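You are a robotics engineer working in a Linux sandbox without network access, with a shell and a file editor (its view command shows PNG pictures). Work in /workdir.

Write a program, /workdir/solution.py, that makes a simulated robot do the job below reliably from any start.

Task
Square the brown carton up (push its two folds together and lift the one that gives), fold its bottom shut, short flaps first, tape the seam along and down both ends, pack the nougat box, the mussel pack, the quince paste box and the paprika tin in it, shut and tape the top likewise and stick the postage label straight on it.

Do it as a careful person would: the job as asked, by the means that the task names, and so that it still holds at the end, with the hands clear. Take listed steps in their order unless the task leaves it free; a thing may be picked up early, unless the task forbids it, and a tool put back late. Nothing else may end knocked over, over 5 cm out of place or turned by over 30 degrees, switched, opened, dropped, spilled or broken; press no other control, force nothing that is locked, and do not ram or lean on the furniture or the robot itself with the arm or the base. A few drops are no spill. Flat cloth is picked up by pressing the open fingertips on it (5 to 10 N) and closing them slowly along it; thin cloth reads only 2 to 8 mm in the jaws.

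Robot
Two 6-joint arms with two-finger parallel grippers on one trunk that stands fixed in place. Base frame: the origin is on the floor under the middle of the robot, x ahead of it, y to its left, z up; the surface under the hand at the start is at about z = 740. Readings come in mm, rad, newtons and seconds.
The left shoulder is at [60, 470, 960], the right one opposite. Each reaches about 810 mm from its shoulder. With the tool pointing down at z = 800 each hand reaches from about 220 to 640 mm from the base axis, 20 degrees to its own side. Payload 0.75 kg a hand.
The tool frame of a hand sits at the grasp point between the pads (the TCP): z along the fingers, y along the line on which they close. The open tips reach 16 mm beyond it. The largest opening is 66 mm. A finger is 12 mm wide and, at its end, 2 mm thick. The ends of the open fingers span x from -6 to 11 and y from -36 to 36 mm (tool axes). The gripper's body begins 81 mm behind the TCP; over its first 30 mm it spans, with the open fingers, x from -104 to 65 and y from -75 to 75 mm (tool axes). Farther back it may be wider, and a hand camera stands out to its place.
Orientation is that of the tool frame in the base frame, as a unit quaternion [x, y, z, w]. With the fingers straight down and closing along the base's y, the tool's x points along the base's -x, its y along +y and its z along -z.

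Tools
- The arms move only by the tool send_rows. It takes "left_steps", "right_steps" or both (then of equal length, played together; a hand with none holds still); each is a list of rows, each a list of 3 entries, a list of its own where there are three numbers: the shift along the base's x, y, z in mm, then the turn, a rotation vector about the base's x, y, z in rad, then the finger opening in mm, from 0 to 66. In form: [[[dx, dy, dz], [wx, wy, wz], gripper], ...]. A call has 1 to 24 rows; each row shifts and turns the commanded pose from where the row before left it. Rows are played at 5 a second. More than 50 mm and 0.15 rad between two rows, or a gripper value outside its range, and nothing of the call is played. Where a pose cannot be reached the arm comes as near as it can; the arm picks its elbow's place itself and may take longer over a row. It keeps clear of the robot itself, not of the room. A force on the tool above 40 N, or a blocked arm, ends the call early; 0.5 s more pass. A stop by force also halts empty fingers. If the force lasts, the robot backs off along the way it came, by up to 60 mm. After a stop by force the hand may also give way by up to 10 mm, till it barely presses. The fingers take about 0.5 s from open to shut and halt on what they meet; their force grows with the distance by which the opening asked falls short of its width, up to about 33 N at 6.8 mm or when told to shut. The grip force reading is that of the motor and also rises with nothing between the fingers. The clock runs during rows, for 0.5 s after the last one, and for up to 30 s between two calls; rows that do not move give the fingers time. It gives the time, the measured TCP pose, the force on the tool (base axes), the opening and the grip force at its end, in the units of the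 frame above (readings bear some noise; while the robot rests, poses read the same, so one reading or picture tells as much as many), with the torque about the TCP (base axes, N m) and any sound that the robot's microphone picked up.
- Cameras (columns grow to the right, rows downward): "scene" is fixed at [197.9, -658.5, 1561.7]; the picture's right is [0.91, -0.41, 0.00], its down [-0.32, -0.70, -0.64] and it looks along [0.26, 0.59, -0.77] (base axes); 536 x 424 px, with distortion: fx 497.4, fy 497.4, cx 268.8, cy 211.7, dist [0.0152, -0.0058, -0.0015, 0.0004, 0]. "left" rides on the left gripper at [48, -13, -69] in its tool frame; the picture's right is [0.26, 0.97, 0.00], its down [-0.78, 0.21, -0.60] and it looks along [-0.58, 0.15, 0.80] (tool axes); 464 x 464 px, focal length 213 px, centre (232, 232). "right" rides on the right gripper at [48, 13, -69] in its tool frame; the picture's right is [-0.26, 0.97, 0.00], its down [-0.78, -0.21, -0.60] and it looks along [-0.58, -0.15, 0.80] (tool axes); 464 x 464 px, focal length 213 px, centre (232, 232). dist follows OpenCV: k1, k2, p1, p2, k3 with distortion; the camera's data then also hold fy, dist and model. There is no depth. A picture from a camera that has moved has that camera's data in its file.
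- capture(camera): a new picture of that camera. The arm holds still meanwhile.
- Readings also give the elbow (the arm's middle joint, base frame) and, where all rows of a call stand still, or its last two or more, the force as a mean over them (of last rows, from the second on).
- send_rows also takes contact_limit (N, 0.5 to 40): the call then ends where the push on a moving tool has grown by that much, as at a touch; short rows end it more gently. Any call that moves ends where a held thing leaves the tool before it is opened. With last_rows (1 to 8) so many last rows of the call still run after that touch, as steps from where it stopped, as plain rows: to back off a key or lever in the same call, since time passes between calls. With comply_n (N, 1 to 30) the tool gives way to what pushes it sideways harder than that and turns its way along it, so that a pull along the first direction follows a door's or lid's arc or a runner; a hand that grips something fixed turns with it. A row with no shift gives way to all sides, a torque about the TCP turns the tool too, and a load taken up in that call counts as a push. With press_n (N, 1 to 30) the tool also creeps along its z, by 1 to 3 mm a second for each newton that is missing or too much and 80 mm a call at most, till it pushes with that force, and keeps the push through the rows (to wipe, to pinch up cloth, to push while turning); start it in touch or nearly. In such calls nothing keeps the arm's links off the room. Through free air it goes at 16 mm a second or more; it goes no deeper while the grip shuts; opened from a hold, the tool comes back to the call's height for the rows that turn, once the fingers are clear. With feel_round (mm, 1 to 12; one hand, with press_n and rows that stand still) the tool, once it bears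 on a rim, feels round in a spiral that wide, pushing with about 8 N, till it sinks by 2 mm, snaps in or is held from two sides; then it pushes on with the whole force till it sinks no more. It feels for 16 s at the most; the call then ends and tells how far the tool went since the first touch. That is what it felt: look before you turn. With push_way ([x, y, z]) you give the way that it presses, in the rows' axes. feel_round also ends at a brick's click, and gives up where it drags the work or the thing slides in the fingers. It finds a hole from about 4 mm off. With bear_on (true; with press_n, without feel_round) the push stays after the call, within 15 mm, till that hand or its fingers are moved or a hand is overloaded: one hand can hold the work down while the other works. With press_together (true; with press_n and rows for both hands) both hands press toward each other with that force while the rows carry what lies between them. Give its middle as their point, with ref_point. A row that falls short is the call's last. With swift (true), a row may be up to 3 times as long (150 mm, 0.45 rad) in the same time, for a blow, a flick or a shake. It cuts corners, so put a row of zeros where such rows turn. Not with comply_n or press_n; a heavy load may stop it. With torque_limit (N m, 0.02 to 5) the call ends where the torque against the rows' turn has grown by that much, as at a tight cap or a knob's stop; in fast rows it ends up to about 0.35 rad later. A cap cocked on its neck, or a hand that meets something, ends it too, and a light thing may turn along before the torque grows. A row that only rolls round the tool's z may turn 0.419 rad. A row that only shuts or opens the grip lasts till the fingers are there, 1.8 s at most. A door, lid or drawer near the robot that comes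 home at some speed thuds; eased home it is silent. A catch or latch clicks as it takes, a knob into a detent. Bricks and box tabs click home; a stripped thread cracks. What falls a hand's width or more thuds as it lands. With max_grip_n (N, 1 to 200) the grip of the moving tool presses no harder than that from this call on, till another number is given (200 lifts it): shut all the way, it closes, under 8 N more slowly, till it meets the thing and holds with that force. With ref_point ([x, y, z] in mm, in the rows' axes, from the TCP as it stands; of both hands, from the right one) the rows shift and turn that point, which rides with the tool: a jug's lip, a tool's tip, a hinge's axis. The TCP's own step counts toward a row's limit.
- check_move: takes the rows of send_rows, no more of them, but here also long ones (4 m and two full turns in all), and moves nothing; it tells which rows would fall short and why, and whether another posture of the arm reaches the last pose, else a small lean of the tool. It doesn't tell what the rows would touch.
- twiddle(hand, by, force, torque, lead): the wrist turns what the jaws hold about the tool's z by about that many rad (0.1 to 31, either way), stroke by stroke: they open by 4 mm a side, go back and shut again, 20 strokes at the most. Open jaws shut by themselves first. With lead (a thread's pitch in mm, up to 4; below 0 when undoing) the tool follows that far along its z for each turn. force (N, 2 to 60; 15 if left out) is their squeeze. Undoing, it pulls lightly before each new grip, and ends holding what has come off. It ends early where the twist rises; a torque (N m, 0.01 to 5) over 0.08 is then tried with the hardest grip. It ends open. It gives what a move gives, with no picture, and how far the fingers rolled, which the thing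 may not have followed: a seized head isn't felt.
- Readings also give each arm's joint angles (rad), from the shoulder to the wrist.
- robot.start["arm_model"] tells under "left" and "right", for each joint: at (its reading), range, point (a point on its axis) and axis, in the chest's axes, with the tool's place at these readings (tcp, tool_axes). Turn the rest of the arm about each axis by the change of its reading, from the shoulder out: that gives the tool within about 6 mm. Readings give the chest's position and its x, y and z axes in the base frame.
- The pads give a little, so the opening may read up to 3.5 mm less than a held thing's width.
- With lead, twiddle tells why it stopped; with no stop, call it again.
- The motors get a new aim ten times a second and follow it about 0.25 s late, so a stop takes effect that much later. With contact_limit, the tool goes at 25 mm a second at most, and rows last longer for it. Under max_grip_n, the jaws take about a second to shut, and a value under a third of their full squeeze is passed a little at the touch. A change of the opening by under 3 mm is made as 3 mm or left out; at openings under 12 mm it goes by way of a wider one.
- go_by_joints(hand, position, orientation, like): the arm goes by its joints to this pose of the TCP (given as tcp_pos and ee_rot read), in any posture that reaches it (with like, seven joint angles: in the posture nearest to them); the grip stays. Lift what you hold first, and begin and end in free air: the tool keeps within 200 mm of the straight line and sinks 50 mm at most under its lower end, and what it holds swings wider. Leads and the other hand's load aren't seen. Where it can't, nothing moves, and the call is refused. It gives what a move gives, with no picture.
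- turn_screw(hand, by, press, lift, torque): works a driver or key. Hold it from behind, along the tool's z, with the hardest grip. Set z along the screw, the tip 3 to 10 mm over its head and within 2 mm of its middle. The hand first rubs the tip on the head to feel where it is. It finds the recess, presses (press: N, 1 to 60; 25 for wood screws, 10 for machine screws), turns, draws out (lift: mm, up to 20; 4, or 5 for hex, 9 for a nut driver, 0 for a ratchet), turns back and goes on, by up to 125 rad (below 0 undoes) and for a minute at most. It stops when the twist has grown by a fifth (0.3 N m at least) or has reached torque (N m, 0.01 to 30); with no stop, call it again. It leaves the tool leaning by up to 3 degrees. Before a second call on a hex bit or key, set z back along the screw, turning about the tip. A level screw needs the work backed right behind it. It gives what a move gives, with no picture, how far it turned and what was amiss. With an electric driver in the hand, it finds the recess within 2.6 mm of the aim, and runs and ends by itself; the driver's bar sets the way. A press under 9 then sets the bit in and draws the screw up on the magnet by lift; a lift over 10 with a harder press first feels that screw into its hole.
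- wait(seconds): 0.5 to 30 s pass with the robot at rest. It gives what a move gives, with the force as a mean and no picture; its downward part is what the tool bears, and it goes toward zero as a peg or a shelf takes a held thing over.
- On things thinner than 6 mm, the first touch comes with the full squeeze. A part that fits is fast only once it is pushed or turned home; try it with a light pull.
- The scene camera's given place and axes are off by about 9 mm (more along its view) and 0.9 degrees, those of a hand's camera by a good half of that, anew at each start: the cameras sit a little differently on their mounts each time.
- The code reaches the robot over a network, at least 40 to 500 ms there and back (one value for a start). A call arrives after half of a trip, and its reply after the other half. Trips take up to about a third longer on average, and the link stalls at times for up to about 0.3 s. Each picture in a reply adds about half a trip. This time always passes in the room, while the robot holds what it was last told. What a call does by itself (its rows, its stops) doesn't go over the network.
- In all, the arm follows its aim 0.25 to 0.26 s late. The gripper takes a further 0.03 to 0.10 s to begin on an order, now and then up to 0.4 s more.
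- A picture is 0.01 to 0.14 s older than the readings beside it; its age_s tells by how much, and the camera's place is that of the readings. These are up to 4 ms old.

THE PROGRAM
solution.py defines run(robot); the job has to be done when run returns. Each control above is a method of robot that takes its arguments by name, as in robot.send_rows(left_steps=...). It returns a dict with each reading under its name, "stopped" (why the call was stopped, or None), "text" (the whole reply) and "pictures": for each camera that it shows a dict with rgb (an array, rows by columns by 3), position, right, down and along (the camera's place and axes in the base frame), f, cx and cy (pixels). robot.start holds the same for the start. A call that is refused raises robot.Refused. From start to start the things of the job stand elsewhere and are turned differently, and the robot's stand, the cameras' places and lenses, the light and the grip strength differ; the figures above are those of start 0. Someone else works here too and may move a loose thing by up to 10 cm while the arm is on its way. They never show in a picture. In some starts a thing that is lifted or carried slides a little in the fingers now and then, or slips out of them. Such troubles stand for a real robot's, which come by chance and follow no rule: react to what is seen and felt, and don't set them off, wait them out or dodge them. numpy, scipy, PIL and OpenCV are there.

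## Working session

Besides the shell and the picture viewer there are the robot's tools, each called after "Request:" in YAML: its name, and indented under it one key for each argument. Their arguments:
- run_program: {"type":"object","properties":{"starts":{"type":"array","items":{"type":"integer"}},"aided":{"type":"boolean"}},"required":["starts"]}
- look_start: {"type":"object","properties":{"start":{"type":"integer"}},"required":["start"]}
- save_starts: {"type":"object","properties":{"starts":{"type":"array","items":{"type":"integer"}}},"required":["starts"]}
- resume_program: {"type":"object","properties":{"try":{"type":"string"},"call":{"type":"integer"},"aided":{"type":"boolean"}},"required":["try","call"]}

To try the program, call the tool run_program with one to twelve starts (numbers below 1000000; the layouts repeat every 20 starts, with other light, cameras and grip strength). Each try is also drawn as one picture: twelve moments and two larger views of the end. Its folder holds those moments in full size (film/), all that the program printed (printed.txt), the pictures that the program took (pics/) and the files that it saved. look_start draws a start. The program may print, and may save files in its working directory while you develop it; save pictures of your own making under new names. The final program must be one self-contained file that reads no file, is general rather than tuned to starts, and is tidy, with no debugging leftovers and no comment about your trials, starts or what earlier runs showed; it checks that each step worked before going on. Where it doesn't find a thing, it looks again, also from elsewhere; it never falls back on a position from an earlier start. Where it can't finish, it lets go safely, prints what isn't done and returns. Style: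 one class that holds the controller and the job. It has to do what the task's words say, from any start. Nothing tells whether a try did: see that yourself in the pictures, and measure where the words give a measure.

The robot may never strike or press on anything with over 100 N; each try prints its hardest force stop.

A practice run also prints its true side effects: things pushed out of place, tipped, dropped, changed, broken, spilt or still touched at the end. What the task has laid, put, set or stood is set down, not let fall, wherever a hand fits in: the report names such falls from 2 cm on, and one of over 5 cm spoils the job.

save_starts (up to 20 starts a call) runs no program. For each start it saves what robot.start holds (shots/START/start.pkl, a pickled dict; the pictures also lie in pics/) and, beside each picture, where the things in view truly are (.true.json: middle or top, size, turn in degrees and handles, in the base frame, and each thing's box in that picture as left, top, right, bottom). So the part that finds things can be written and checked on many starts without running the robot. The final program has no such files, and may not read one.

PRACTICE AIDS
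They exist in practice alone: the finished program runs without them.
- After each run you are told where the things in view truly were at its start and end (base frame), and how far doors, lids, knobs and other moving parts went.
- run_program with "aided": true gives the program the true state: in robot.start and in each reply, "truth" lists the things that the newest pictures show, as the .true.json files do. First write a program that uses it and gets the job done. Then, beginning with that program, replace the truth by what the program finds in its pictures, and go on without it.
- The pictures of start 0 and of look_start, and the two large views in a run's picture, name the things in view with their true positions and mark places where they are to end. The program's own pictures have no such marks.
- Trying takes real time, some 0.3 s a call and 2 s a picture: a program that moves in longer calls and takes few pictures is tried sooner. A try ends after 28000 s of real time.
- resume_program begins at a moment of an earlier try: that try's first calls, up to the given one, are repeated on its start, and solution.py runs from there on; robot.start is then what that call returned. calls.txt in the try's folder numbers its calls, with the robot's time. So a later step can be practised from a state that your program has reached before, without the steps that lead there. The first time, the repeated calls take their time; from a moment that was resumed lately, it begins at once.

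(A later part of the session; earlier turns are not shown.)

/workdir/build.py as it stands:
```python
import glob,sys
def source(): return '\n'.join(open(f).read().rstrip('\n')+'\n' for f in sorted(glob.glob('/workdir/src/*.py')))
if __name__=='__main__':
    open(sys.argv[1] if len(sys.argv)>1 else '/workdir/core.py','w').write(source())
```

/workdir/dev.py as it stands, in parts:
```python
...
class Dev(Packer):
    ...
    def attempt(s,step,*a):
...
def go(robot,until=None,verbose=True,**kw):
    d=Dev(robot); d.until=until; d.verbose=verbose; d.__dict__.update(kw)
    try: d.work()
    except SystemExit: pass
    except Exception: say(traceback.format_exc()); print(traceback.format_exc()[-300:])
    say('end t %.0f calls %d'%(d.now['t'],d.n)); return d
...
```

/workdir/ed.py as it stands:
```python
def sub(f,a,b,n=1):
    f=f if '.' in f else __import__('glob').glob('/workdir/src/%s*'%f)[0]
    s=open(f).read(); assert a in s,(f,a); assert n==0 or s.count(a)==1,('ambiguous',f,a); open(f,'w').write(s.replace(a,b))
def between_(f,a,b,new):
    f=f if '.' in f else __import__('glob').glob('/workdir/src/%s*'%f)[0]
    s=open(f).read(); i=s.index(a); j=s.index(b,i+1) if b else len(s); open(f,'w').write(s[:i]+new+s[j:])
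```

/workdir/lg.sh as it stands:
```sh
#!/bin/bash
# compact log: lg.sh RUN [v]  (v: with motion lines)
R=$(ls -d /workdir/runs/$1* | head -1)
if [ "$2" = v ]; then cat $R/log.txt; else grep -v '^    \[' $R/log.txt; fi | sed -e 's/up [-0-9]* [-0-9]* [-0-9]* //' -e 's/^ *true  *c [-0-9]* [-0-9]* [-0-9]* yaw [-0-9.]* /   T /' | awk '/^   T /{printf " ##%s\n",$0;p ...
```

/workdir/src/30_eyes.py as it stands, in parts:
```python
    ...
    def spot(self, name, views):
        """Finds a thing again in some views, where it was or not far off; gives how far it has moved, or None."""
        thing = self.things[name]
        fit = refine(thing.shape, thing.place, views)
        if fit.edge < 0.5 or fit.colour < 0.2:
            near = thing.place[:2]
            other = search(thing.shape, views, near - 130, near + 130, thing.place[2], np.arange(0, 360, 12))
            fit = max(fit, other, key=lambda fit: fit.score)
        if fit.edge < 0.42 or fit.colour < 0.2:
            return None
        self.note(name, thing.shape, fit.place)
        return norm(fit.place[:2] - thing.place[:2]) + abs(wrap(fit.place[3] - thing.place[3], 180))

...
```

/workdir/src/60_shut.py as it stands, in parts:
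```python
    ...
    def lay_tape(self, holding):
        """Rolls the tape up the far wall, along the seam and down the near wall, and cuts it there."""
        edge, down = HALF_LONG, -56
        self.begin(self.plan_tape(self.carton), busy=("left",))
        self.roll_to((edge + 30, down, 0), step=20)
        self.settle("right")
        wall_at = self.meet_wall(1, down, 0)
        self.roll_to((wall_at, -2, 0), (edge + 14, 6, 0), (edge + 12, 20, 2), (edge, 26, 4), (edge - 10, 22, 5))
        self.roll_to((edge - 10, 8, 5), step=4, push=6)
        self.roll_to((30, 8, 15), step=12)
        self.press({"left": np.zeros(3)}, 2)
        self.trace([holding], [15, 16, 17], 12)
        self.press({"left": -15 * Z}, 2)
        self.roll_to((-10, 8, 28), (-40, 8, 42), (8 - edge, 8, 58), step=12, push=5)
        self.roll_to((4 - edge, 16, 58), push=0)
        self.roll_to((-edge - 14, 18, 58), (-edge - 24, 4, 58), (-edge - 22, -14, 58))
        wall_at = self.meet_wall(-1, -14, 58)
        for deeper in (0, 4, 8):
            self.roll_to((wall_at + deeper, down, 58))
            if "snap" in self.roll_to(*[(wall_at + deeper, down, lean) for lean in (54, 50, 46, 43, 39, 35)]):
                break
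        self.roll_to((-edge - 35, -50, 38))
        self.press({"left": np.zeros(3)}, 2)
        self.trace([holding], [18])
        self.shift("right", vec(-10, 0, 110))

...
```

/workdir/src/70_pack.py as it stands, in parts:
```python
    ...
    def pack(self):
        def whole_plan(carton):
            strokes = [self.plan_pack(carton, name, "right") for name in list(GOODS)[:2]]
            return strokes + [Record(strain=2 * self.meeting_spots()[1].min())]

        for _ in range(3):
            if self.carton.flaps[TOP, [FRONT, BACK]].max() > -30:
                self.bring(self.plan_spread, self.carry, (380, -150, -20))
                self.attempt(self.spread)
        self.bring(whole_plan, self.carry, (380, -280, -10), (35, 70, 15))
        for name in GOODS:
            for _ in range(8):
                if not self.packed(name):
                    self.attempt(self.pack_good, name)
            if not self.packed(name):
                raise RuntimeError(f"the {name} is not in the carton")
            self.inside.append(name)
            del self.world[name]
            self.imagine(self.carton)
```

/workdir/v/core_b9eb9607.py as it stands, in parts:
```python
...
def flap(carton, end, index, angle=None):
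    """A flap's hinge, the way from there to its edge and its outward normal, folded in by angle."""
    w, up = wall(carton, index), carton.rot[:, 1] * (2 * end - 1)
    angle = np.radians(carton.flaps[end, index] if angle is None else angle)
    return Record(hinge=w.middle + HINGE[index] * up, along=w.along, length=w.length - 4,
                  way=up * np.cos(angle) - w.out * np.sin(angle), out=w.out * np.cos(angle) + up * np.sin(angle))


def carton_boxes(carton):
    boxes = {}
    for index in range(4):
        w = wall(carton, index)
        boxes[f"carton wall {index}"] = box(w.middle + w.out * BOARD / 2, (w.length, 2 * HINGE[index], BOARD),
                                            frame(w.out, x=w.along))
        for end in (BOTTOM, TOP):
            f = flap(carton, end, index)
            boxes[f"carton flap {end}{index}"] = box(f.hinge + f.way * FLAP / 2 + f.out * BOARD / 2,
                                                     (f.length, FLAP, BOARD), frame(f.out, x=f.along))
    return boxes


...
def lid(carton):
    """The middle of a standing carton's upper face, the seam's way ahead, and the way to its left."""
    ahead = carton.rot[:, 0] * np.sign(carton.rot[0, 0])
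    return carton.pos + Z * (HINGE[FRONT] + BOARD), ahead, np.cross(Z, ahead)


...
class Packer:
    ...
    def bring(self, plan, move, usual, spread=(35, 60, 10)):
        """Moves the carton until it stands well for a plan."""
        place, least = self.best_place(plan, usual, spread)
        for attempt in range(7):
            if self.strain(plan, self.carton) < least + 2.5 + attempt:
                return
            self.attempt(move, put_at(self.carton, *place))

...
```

Request:
resume_program:
  try: "088_start6"
  call: 263
  aided: true

```text
start 6: the program ran to its end; ended at 1038 s after 302 calls; force stops 0; side effects: none; picture: runs/089_start6/film.png
truly, at the start (base frame, mm): brown carton middle [431.0, -128.0, 742.0], turned -90.0 degrees; nougat box middle [572.0, 200.0, 759.0], turned 87.0 degrees; brown carton inside top [388.0, -128.0, 816.0], turned -90.0 degrees; mussel pack middle [486.0, 193.0, 762.0], turned 82.0 degrees; quince paste box middle [398.0, 326.0, 766.0], turned 81.0 degrees; paprika tin middle [518.0, 315.0, 781.0], turned 91.0 degrees; postage label middle [372.0, 203.0, 823.0], turned 85.0 degrees; label feeder middle [346.0, 206.0, 785.0], turned 85.0 degrees; brown carton left bottom flap middle [349.0, -95.0, 748.0], turned to 0.0 degrees (shut 90.0, open 0.0); brown carton front bottom flap middle [345.0, -128.0, 742.0], turned to 0.0 degrees (shut 90.0, open 0.0); brown carton left wall middle [431.0, -95.0, 748.0], turned to 2.0 degrees (shut 90.0, open 0.0); parcel board middle [451.0, 246.0, 744.0], turned 85.0 degrees; brown carton left top flap middle [512.0, -95.0, 748.0], turned to 0.0 degrees (shut 90.0, open 0.0); brown carton back bottom flap middle [346.0, -273.0, 751.0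], turned to 0.0 degrees (shut 90.0, open 0.0); brown carton front top flap middle [516.0, -128.0, 742.0], turned to 0.0 degrees (shut 90.0, open 0.0); brown carton back wall middle [431.0, -273.0, 751.0], turned to 178.0 degrees (shut 90.0, open 0.0)
truly, at the end (base frame, mm): brown carton middle [377.0, -361.0, 791.0], turned 173.0 degrees; nougat box middle [329.0, -277.0, 759.0], turned 83.0 degrees; brown carton inside top [385.0, -287.0, 748.0], turned 173.0 degrees; mussel pack middle [450.0, -294.0, 762.0], turned 81.0 degrees; quince paste box middle [392.0, -261.0, 762.0], turned -7.0 degrees; paprika tin middle [518.0, 315.0, 781.0], turned 91.0 degrees; postage label middle [372.0, 203.0, 823.0], turned 85.0 degrees; brown carton front top flap middle [373.0, -389.0, 862.0], turned to -51.2 degrees (shut 90.0, open 0.0); brown carton right top flap middle [283.0, -275.0, 871.0], turned to 0.9 degrees (shut 90.0, open 0.0); brown carton back top flap middle [403.0, -187.0, 864.0], turned to -45.6 degrees (shut 90.0, open 0.0); brown carton right wall middle [282.0, -275.0, 790.0], turned to 92.5 degrees (shut 90.0, open 0.0); brown carton left top flap middle [495.0, -299.0, 871.0], turned to -1.0 degrees (shut 90.0, open 0.0); brown carton back wall middle [400.0, -214.0, 790.0], turned to 87.5 degrees (shut 90.0, open 0.0); brown carton right bottom flap middle [319.0, -281.0, 746.0], turned to 89.8 degrees (shut 90.0, open 0.0); red tape gun middle [464.0, -474.0, 777.0], turned 4.0 degrees; brown carton front bottom flap middle [381.0, -324.0, 742.0], turned to 90.1 degrees (shut 90.0, open 0.0)
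truly, parts that move: brown carton left bottom flap turns from 90 (shut) to 0 (open) degrees: 0 at the start, 0 to 145.6 on the way, 89.8 at the end; brown carton front bottom flap turns from 90 (shut) to 0 (open) degrees: 0 at the start, 0 to 90.3 on the way, 90.1 at the end; brown carton left wall turns from 90 (shut) to 0 (open) degrees: 2 at the start, 2 to 135 on the way, 92.5 at the end; brown carton left top flap turns from 90 (shut) to 0 (open) degrees: 0 at the start, -1.4 to 0 on the way, -1 at the end; brown carton back bottom flap turns from 90 (shut) to 0 (open) degrees: 0 at the start, -10.1 to 89.7 on the way, 89.7 at the end; brown carton front top flap turns from 90 (shut) to 0 (open) degrees: 0 at the start, -92.5 to 1.5 on the way, -51.2 at the end; brown carton back wall turns from 90 (shut) to 0 (open) degrees: 178 at the start, 45 to 178 on the way, 87.5 at the end; brown carton right bottom flap turns from 90 (shut) to 0 (open) degrees: -0 at the start, -0.2 to 145.6 on the way, 89.8 at the end
pack_good: the paprika tin cannot be got at
pack_good: the paprika tin cannot be got at
```

```bash
cd /workdir; ./lg.sh 089 | cut -c1-175; grep "roll_over" runs/089*/log.txt | cut -c1-140
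```

```text
loaded /workdir/runs/088_start6/ck_513.00.pkl
   [268] fit 0.35 c 381 -167 862 yaw -25.4 th 90 fl 90 90 90 90 | 0 0 0 0 (lrs, 0 s) ##   T th 92 fl 90 90 90 90 | 1 1 1 -1  err 3 -1 0 -0.6
   tape cover [1. 1. 1. 1.]
== turning it over t 528
CK roll_over  call 273 t 530
   [281] fit 0.30 c 375 -166 862 yaw -24.6 th 90 fl 90 90 90 90 | 0 0 0 0 (lrs, 0 s) ##   T th 92 fl 90 90 90 90 | 1 1 1 -1  err -3 0 0 0.1
   [308] fit 0.41 c 369 -160 793 yaw 153.9 th 90 fl 90 90 90 90 | 0 3 3 0 (lrs, 1 s) ##   T th 92 fl 90 90 90 90 | 0 1 1 -1  err -1 1 2 -1.2
== packing it t 579
  place 364 -155 -9 strain 3.9 now 369 -160 -26 strain 5.7 (4 s)
CK spread  call 309 t 585
   [314] fit 0.36 c 371 -161 793 yaw 155.3 th 90 fl 90 90 90 90 | 0 3 3 0 (lrs, 0 s) ##   T th 92 fl 90 90 90 90 | 0 1 1 -1  err 1 0 2 0.2
   [323] fit 0.43 c 365 -162 793 yaw 151.8 th 90 fl 90 90 90 90 | -52 0 -49 0 (lrs, 1 s) ##   T th 92 fl 90 90 90 90 | -52 1 -46 -1  err -1 -1 2 -0.9
  place 391 -287 -7 strain 8.5 now 365 -162 -28 strain 21.0 (14 s)
CK carry 391 -287 call 324 t 627
   [329] fit 0.44 c 364 -162 793 yaw 152.0 th 90 fl 90 90 90 90 | -52 0 -49 0 (lrs, 0 s) ##   T th 92 fl 90 90 90 90 | -52 1 -46 -1  err -2 -1 2 -0.7
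   [339] fit 0.42 c 393 -284 793 yaw 172.9 th 90 fl 90 90 90 90 | -55 0 -46 6 (lrs, 1 s) ##   T th 92 fl 90 90 90 90 | -52 1 -46 -1  err 1 1 2 -1.1
CK pack_good nougat box call 340 t 649
   [342] spot nougat box moved 0.6 e 0.48 c 0.51 573 205 749 87 err 0 -0 0 -0.2 tilt 0
   [360] spot nougat box moved 4.9 e 0.67 c 0.47 340 -34 741 90 err -0 0 0 0.0 tilt 0
CK pack_good nougat box call 361 t 682
   [364] spot nougat box moved 1.5 e 0.66 c 0.38 341 -36 741 90 err -0 -1 0 0.0 tilt 0
   [376] spot nougat box moved 4.3 e 0.69 c 0.30 334 -275 748 84 err -1 -2 -1 0.1 tilt 0
   [379] fit 0.41 c 394 -283 793 yaw 172.6 th 90 fl 90 90 90 90 | -55 6 -46 3 (rs, 1 s) ##   T th 92 fl 90 90 90 90 | -51 1 -46 -1  err 1 1 2 -1.2
CK pack_good mussel pack call 380 t 721
   tight left plan_move label 1 @2 (-16 -45 -40); feeder 25 @2 (-16 -45 -40)
   [382] spot mussel pack moved 0.4 e 0.62 c 0.20 488 197 749 82 err 1 0 0 -0.7 tilt 0
   tight left plan_move label 1 @2 (-16 -45 -40); feeder 25 @2 (-16 -45 -40)
   [398] spot mussel pack moved None e 0.58 c 0.15 300 -5 741 120 err 1 -3 0 -0.4 tilt 0
   [403] spot mussel pack moved 3.8 e 0.81 c 0.40 299 -2 741 121 err 1 -0 0 0.3 tilt 0
CK pack_good mussel pack call 404 t 755
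   [407] spot mussel pack moved 1.1 e 0.64 c 0.28 299 -3 741 121 err 0 -1 0 0.3 tilt 0
   [423] spot mussel pack moved 5.1 e 0.71 c 0.21 454 -291 748 82 err -0 -1 -1 -0.3 tilt 0
   [426] fit 0.43 c 393 -283 793 yaw 172.8 th 90 fl 90 90 90 90 | -55 9 -46 3 (rs, 1 s) ##   T th 92 fl 90 90 90 90 | -51 1 -46 -1  err -0 1 2 -1.1
CK pack_good quince paste box call 427 t 796
   [429] spot quince paste box moved 1.4 e 0.64 c 0.60 398 331 749 -9 err 0 1 0 -0.6 tilt 0
   [445] spot quince paste box moved 2.6 e 0.67 c 0.53 313 8 741 105 err -1 0 0 -0.4 tilt 0
CK pack_good quince paste box call 446 t 824
   tight right plan_move carton with mussel pack 3 @8 (6 -33 6); carton with nougat box 5 @8 (4 31 15)
   [449] spot quince paste box moved 0.7 e 0.69 c 0.59 312 8 741 105 err -1 -0 0 -0.4 tilt 0
   tight right plan_move carton with mussel pack 3 @8 (6 -33 6); carton with nougat box 5 @8 (4 31 15)
   [470] spot quince paste box moved 2.4 e 0.65 c 0.53 396 -258 748 83 err -0 -0 3 -0.6 tilt 0
   [473] fit 0.43 c 394 -283 793 yaw 172.5 th 90 fl 90 90 90 90 | -55 6 -46 3 (rs, 1 s) ##   T th 92 fl 90 90 90 90 | -51 1 -46 -1  err 1 1 2 -1.4
CK pack_good paprika tin call 474 t 866
   [476] spot paprika tin moved None e 0.54 c 0.18 518 320 749 90 err -0 0 0 -1.8 tilt 0
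   [481] spot paprika tin moved 1.7 e 0.65 c 0.48 518 320 749 91 err -0 0 0 -0.5 tilt 0
   [485] spot paprika tin moved None e 0.56 c 0.16 518 320 749 91 err -0 0 0 -0.5 tilt 0
   [491] spot paprika tin moved 0.4 e 0.66 c 0.48 518 320 749 91 err -0 -0 0 -0.5 tilt 0
   [495] spot paprika tin moved None e 0.57 c 0.17 518 320 749 91 err -0 -0 0 -0.5 tilt 0
   [501] spot paprika tin moved 0.4 e 0.65 c 0.48 517 320 749 91 err -1 -0 0 -0.5 tilt 0
   [505] spot paprika tin moved None e 0.56 c 0.15 517 320 749 91 err -1 -0 0 -0.5 tilt 0
   [511] spot paprika tin moved 0.6 e 0.65 c 0.47 518 320 749 91 err -0 0 0 -0.5 tilt 0
  FAILED pack_good paprika tin : the paprika tin cannot be got at @ approach:1378 < move_good:2180 < pack_good:2209
   [519] fit 0.47 c 394 -283 793 yaw 172.7 th 90 fl 90 90 90 90 | -55 3 -46 3 (lrs, 1 s) ##   T th 92 fl 90 90 90 90 | -51 1 -46 -1  err 1 0 2 -1.3
CK pack_good paprika tin call 520 t 952
   [522] spot paprika tin moved None e 0.57 c 0.19 518 320 749 91 err -0 0 0 -0.5 tilt 0
   [527] spot paprika tin moved 0.4 e 0.67 c 0.48 517 320 749 91 err -1 0 0 -0.5 tilt 0
   [530] spot paprika tin moved None e 0.56 c 0.18 517 320 749 91 err -1 0 0 -0.5 tilt 0
   [536] spot paprika tin moved 0.0 e 0.66 c 0.48 517 320 749 91 err -1 0 0 -0.5 tilt 0
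   [540] spot paprika tin moved None e 0.57 c 0.17 517 320 749 91 err -1 0 0 -0.5 tilt 0
   [546] spot paprika tin moved 0.0 e 0.65 c 0.48 517 320 749 91 err -1 0 0 -0.5 tilt 0
   [550] spot paprika tin moved None e 0.57 c 0.18 517 320 749 91 err -1 0 0 -0.5 tilt 0
   [556] spot paprika tin moved 0.4 e 0.65 c 0.47 518 320 749 91 err -0 0 0 -0.5 tilt 0
  FAILED pack_good paprika tin : the paprika tin cannot be got at @ approach:1378 < move_good:2180 < pack_good:2209
   [564] fit 0.47 c 394 -283 793 yaw 172.7 th 90 fl 90 90 90 90 | -55 3 -46 3 (lrs, 1 s) ##   T th 92 fl 90 90 90 90 | -51 1 -46 -1  err 1 0 2 -1.3
CK pack_good paprika tin call 565 t 1038
CK roll_over  call 273 t 530
    [282] roll_over:2049 l 419 -70 862 e -1 0 -2 F -8 11 5 gap 0.0 | r 337 -263 859 e 2 -1 0 F -5 -2 7
    [285] roll_over:2051 l 413 -80 858 e -1 1 -5 F -8 12 4 gap 0.0 | r 341 -252 858 e 0 -1 -1 F -6 -4 6
    [286] roll_over:2052 l 415 -80 857 e 0 1 -7 F -2 24 4 gap 0.0 | r 342 -251 857 e 1 1 -1 F -12 -15 -0
    [287] roll_over:2056 l 413 -78 863 e -2 1 -13 F 12 6 -9 gap 0.0 | r 342 -249 872 e 0 1 2 F -1 -14 -11
    [288] roll_over:2056 l 413 -78 886 e -2 2 -13 F 8 12 -9 gap 0.0 | r 339 -247 894 e -1 3 1 F -2 -13 -12
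    [289] roll_over:2056 l 415 -78 901 e 0 1 -11 F 8 11 -8 gap 0.0 | r 339 -247 908 e -1 3 2 F -2 -13 -7
    [290] roll_over:2056 l 415 -78 906 e 0 2 -11 F 8 11 -9 gap 0.0 | r 340 -247 909 e -0 2 -0 F -14 -14 7
    [291] roll_over:2056 l 415 -77 904 e -0 2 -8 F 8 10 2 gap 0.0 | r 340 -247 903 e -1 2 0 F -10 -11 7
    [292] roll_over:2056 l 414 -78 890 e -1 2 -6 F 10 10 4 gap 0.0 | r 342 -248 887 e 1 2 1 F -9 -11 8
    [293] roll_over:2056 l 414 -77 883 e -1 2 -5 F 9 11 4 gap 0.0 | r 343 -248 880 e 1 1 1 F -10 -12 8
    [294] roll_over:2056 l 414 -77 874 e -1 2 -7 F 5 14 3 gap 0.0 | r 345 -249 872 e 2 1 0 F -11 -11 7
    [295] roll_over:2056 l 412 -78 876 e -3 2 -7 F 11 6 -7 gap 0.0 | r 346 -250 874 e 2 1 -1 F -10 -11 -9
    [296] roll_over:2056 l 412 -78 871 e -3 2 -7 F 0 18 3 gap 0.0 | r 348 -251 874 e 3 1 1 F -8 -13 -8
    [297] roll_over:2056 l 412 -80 866 e -3 -0 0 F 4 15 6 gap 0.0 | r 346 -251 865 e 1 1 1 F -6 -14 -9
    [298] roll_over:2056 l 412 -80 848 e -3 -0 1 F 6 13 5 gap 0.0 | r 345 -249 849 e 0 1 1 F 1 -11 -8
    [299] roll_over:2056 l 412 -80 822 e -2 -0 -1 F 0 21 6 gap 0.0 | r 344 -248 827 e 2 1 2 F -3 -14 4
    [300] roll_over:2056 l 413 -80 809 e -2 0 -0 F -2 22 6 gap 0.0 | r 344 -247 814 e 2 1 2 F -7 -14 5
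    [301] roll_over:2062 l 416 -81 808 e 1 -1 -1 F -0 -0 4 gap 0.0 | r 341 -248 812 e -1 1 1 F 2 1 2
    [302] roll_over:2063 l 432 -42 847 e -0 2 -2 F 10 -10 -8 gap 0.0 | r 324 -284 849 e -0 1 -2 F 6 2 -7
```

View /workdir/runs/089_start6/film.png

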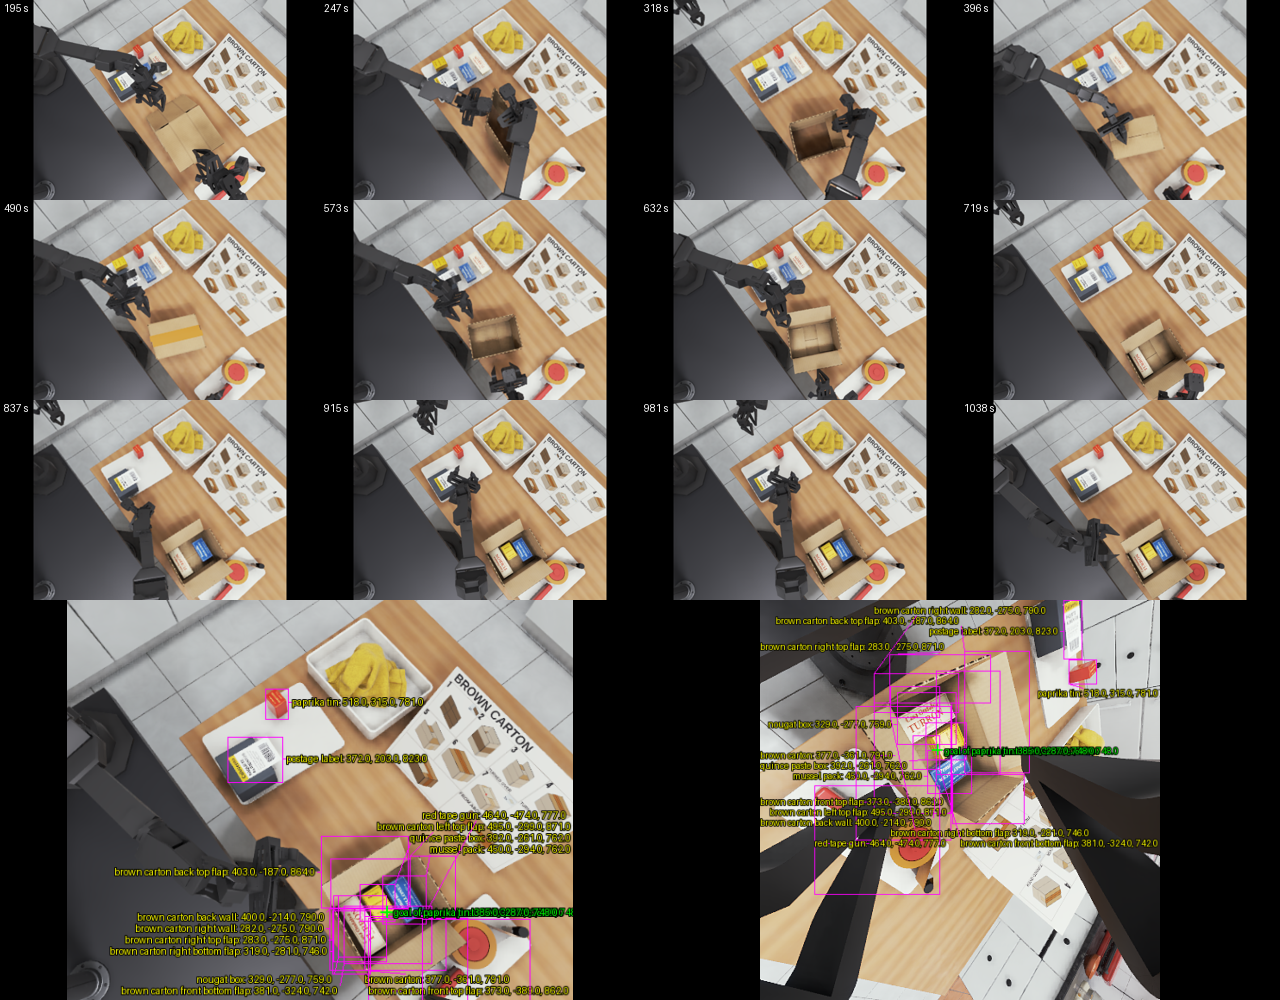

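```bash
cd /workdir; python3 - <<'E'
from ed import *
between_('15','''    return Record(hinge=w.middle''','''

def carton_boxes''','''    way, out = up * np.cos(angle) - w.out * np.sin(angle), w.out * np.cos(angle) + up * np.sin(angle)
    return Record(hinge=w.middle + HINGE[index] * up + BOARD / 2 * (w.out - out), along=w.along, length=w.length - 4,
                  way=way, out=out)
''')
sub('15','''"""A flap's hinge, the way''','''"""The root of a flap's inner face, the way''')
sub('15','Z * (HINGE[FRONT] + BOARD), ahead','Z * (HINGE[FRONT] + BOARD / 2), ahead')
sub('60','''(edge - 10, 8, 5), step=4''','''(edge - 10, 9, 5), step=4''')
sub('60','''(30, 8, 15), step''','''(30, 9, 15), step''')
sub('60','''(-10, 8, 28), (-40, 8, 42), (8 - edge, 8, 58)''','''(-10, 9, 28), (-40, 9, 42), (8 - edge, 9, 58)''')
sub('30','''        if fit.edge < 0.5 or fit.colour < 0.2:''','''        if fit.edge < 0.5 or fit.colour < 0.1:''')
sub('30','''        if fit.edge < 0.42 or fit.colour < 0.2:''','''        if fit.edge < 0.38 or fit.colour < 0.1 or fit.score < 0.55:''')
E
cat > solution.py <<'E'
exec(open('/workdir/dev.py').read())
def run(robot):
    t0=robot.start['t']
    go(robot,until=lambda s,n:s.now['t']>t0+620)
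E
sed -i 's/        for name in GOODS:\n            for _ in range(8)/X/' src/70_pack.py
python3 - <<'E'
from ed import *
sub('70','''        for _ in range(3):
            if self.carton.flaps[TOP, [FRONT, BACK]].max() > -30:
                self.bring(self.plan_spread, self.carry, (380, -150, -20))
                self.attempt(self.spread)
        self.bring(whole_plan, self.carry, (380, -280, -10), (35, 70, 15))
        for name in GOODS:
''','''        for _ in range(3):
            if self.carton.flaps[TOP, [FRONT, BACK]].max() > -30:
                self.bring(self.plan_spread, self.carry, (380, -150, -20))
                self.attempt(self.spread)
        if not self.inside:
            self.bring(whole_plan, self.carry, (380, -280, -10), (35, 70, 15))
        for name in [name for name in GOODS if name not in self.inside]:
''')
E
tail -8 v/dry0.txt
```

```text
CK roll_over  t 402 cpu 23
== packing it t 458
  place 375 -181 -7 strain 5.1 now 390 -184 -29 strain 8.0 (2 s)
CK carry 375 -181 t 458 cpu 26
CK carry 375 -181 t 478 cpu 26
GAVE UP the carton cannot be moved there @ reach_toward:1535 < carry:1586 < bring:1517 < pack:2222
Stopped, as the carton cannot be moved there. Not done: packing it, shutting and taping its top, sticking the label on.
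end t 486 calls 245 cpu 26
```

Request:
resume_program:
  try: "089_start6"
  call: 474
  aided: true

```text
start 6: the program ran to its end; ended at 1308 s after 263 calls; force stops 0; side effects: none; picture: runs/090_start6/film.png
truly, at the start (base frame, mm): brown carton middle [431.0, -128.0, 742.0], turned -90.0 degrees; nougat box middle [572.0, 200.0, 759.0], turned 87.0 degrees; brown carton inside top [388.0, -128.0, 816.0], turned -90.0 degrees; mussel pack middle [486.0, 193.0, 762.0], turned 82.0 degrees; quince paste box middle [398.0, 326.0, 766.0], turned 81.0 degrees; paprika tin middle [518.0, 315.0, 781.0], turned 91.0 degrees; postage label middle [372.0, 203.0, 823.0], turned 85.0 degrees; label feeder middle [346.0, 206.0, 785.0], turned 85.0 degrees; brown carton left bottom flap middle [349.0, -95.0, 748.0], turned to 0.0 degrees (shut 90.0, open 0.0); brown carton front bottom flap middle [345.0, -128.0, 742.0], turned to 0.0 degrees (shut 90.0, open 0.0); brown carton left wall middle [431.0, -95.0, 748.0], turned to 2.0 degrees (shut 90.0, open 0.0); parcel board middle [451.0, 246.0, 744.0], turned 85.0 degrees; brown carton left top flap middle [512.0, -95.0, 748.0], turned to 0.0 degrees (shut 90.0, open 0.0); brown carton back bottom flap middle [346.0, -273.0, 751.0], turned to 0.0 degrees (shut 90.0, open 0.0); brown carton front top flap middle [516.0, -128.0, 742.0], turned to 0.0 degrees (shut 90.0, open 0.0); brown carton back wall middle [431.0, -273.0, 751.0], turned to 178.0 degrees (shut 90.0, open 0.0)
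truly, at the end (base frame, mm): brown carton middle [462.0, -186.0, 790.0], turned 174.0 degrees; postage label middle [425.0, -73.0, 840.0], turned 83.0 degrees; red tape gun middle [466.0, -473.0, 777.0], turned 5.0 degrees; tape gun board middle [460.0, -490.0, 744.0], turned -90.0 degrees; label feeder middle [346.0, 206.0, 785.0], turned 85.0 degrees; parcel board middle [451.0, 246.0, 744.0], turned 85.0 degrees
truly, parts that move: brown carton left bottom flap turns from 90 (shut) to 0 (open) degrees: 0 at the start, 0 to 89.9 on the way, 89.7 at the end; brown carton front bottom flap turns from 90 (shut) to 0 (open) degrees: 0 at the start, 0 to 90.3 on the way, 90 at the end; brown carton left wall turns from 90 (shut) to 0 (open) degrees: 2 at the start, 2 to 92.5 on the way, 90.8 at the end; brown carton left top flap turns from 90 (shut) to 0 (open) degrees: 0 at the start, -1.2 to 142.5 on the way, 89.9 at the end; brown carton back bottom flap turns from 90 (shut) to 0 (open) degrees: 0 at the start, 0 to 90 on the way, 90 at the end; brown carton front top flap turns from 90 (shut) to 0 (open) degrees: 0 at the start, -92.5 to 90.4 on the way, 90.2 at the end; brown carton back wall turns from 90 (shut) to 0 (open) degrees: 178 at the start, 87.5 to 178 on the way, 89.2 at the end; brown carton right bottom flap turns from 90 (shut) to 0 (open) degrees: 89.9 at the start, 89.7 to 89.9 on the way, 89.7 at the end
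```

```bash
cd /workdir; ./lg.sh 090 | sed -e 's/90 90 90 90 | //g' | cut -c1-150; grep "lay_label\|smooth:" runs/090*/log.txt | cut -c1-100 | head -24
```

```text
loaded /workdir/runs/089_start6/ck_865.80.pkl
== packing it t 866
CK pack_good paprika tin call 475 t 867
   [477] spot paprika tin moved 0.4 e 0.55 c 0.18 518 320 749 90 err -0 -0 0 -1.8 tilt 0
   [492] spot paprika tin moved 5.3 e 0.59 c 0.24 296 -5 741 16 err -1 0 0 -0.2 tilt 0
CK pack_good paprika tin call 493 t 895
   [496] spot paprika tin moved 1.6 e 0.57 c 0.35 296 -6 741 16 err -0 -1 0 -0.2 tilt 0
   [516] spot paprika tin moved 5.7 e 0.54 c 0.15 385 -326 748 83 err -2 -1 3 0.9 tilt 0
   [519] fit 0.41 c 394 -283 791 yaw 172.5 th 90 fl -55 6 -43 3 (rs, 1 s) ##   T th 92 fl -51 1 -46 -1  err 1 1 0 -1.4
== shutting and taping its top t 938
  place 390 -153 -23 strain 1.2 now 394 -283 -8 strain inf (8 s)
CK carry 390 -153 call 520 t 948
   [524] fit 0.43 c 393 -283 791 yaw 172.7 th 90 fl -55 6 -43 3 (lrs, 0 s) ##   T th 92 fl -51 1 -46 -1  err 1 1 0 -1.2
   [534] fit 0.44 c 388 -157 791 yaw 157.2 th 90 fl -52 0 -46 0 (lrs, 1 s) ##   T th 92 fl -52 1 -46 -1  err 0 -1 0 -1.0
CK crease 1 call 535 t 971
   [541] fit 0.25 c 387 -153 791 yaw 155.2 th 90 fl -52 0 -46 0 (lrs, 0 s) ##   T th 92 fl -52 1 -46 -1  err -1 4 0 -3.0
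   [541] fit 0.24 c 387 -153 791 yaw 155.0 th 90 fl -52 0 -46 0 (lrs, 1 s) ##   T th 92 fl -52 1 -46 -1  err -1 4 0 -3.2
   [555] fit 0.42 c 387 -157 791 yaw 157.0 th 88 fl -55 85 -46 0 (lrs, 1 s) ##   T th 92 fl -52 86 -46 -1  err -1 0 0 -1.5
CK crease 3 call 556 t 1011
   [560] fit 0.36 c 387 -157 791 yaw 157.0 th 88 fl -55 85 -46 0 (lrs, 0 s) ##   T th 92 fl -52 86 -46 -1  err -2 0 0 -1.5
   [573] fit 0.42 c 386 -158 791 yaw 157.0 th 88 fl -52 85 -46 85 (lrs, 1 s) ##   T th 92 fl -52 86 -46 84  err -1 -0 0 -1.9
CK seal  call 574 t 1038
   [582] fit 0.45 c 385 -157 791 yaw 157.3 th 88 fl -52 85 -46 85 (lrs, 0 s) ##   T th 92 fl -52 86 -46 84  err -3 1 1 -1.6
   [590] fit 0.32 c 386 -162 791 yaw 156.4 th 90 fl 87 87 87 90 (rs, 1 s) ##   T th 91 fl 90 90 88 90  err -1 -0 0 -0.6
   [593] fit 0.40 c 387 -162 791 yaw 156.6 th 90 fl 87 87 87 90 (rsrs, 1 s) ##   T th 91 fl 90 90 88 90  err -0 -1 0 -0.4
   [595] spot gun moved 9.8 e 0.65 c 0.50 470 -470 778 364 err 0 -1 0 -0.7 tilt 0
  [638] ! heard snap
   [653] fit 0.40 c 387 -162 791 yaw 156.9 th 90 fl 90 90 90 90 (lrs, 0 s) ##   T th 91 fl 90 90 90 90  err -1 -0 1 -0.1
   tape cover [1. 1. 1. 1.]
== sticking the label on t 1188
  place 349 -109 -0 strain 1.8 now 387 -162 -23 strain inf (1 s)
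CK shove 349 -109 call 659 t 1190
   [667] fit 0.36 c 387 -161 791 yaw 156.9 th 90 fl 90 90 90 90 (lrs, 0 s) ##   T th 91 fl 90 90 90 90  err -1 0 1 -0.1
   [680] fit 0.34 c 359 -110 791 yaw -179.7 th 90 fl 90 90 90 90 (lrs, 0 s) ##   T th 91 fl 90 90 90 90  err -49 -0 1 0.8
CK lay_label  call 681 t 1228
   [683] spot label moved 0.4 e 0.70 c 0.47 373 207 824 175 err -0 1 0 -0.4 tilt 0
   [702] fit 0.42 c 409 -110 791 yaw -179.7 th 90 fl 90 90 90 90 (lrs, 0 s) ##   T th 91 fl 90 90 90 90  err -1 0 1 0.6
   [707] spot label moved 4.4 e 0.80 c 0.48 360 -76 842 179 err -0 0 1 0.2 tilt 0
CK smooth  call 708 t 1267
end t 1308 calls 737
CK lay_label  call 681 t 1228
    [694] lay_label:2271 l 410 -43 856 e 2 -1 5 F -14 11 8 gap 0.0
    [696] lay_label:2273 l 421 -9 852 e -0 1 -2 F 13 -11 -8 gap 11.9
    [697] lay_label:2274 l 433 19 909 e 1 0 -2 F 13 -10 -5 gap 11.9
    [710] smooth:2292 r 358 -82 878 e -2 1 -1 F 2 1 3 gap 0.0
    [711] smooth:2293 r 357 -83 856 e -3 -0 -2 F 2 -0 10 gap 0.0
    [712] smooth:2294 r 310 -84 856 e 1 -2 -2 F 8 9 -2 gap 0.0
    [713] smooth:2295 r 309 -81 878 e -0 1 -1 F 0 -0 -7 gap 0.0
    [714] smooth:2292 r 358 -82 878 e -1 1 -1 F -8 -7 0 gap 0.0
    [715] smooth:2293 r 358 -84 857 e -2 -1 -2 F 3 1 12 gap 0.0
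    [716] smooth:2294 r 405 -83 857 e -5 1 -2 F -11 -6 4 gap 0.0
    [717] smooth:2295 r 409 -85 879 e -0 -1 0 F -1 1 -6 gap 0.0
    [718] smooth:2292 r 360 -57 879 e -0 -1 -0 F 10 9 -2 gap 0.0
    [719] smooth:2293 r 358 -57 857 e -2 -1 -2 F -0 -2 8 gap 0.0
    [720] smooth:2294 r 311 -58 856 e 1 -3 -2 F 9 8 -1 gap 0.0
    [721] smooth:2295 r 308 -55 878 e -2 0 -1 F -0 -1 -7 gap 0.0
    [722] smooth:2292 r 358 -56 879 e -2 -0 0 F -8 -8 0 gap 0.0
    [723] smooth:2293 r 358 -58 857 e -3 -2 -2 F 3 2 10 gap 0.0
    [724] smooth:2294 r 405 -58 857 e -5 -1 -2 F -10 -7 4 gap 0.0
    [725] smooth:2295 r 410 -58 880 e -0 -1 1 F -0 -1 -5 gap 0.0
    [726] smooth:2292 r 360 -110 880 e 1 -0 1 F 10 7 -2 gap 0.0
    [727] smooth:2293 r 358 -113 856 e -1 -3 -3 F 3 -0 10 gap 0.0
    [728] smooth:2294 r 306 -110 855 e -3 -2 -4 F 8 8 -3 gap 0.0
    [729] smooth:2295 r 307 -108 879 e -2 0 -0 F 0 -1 -7 gap 0.0
```

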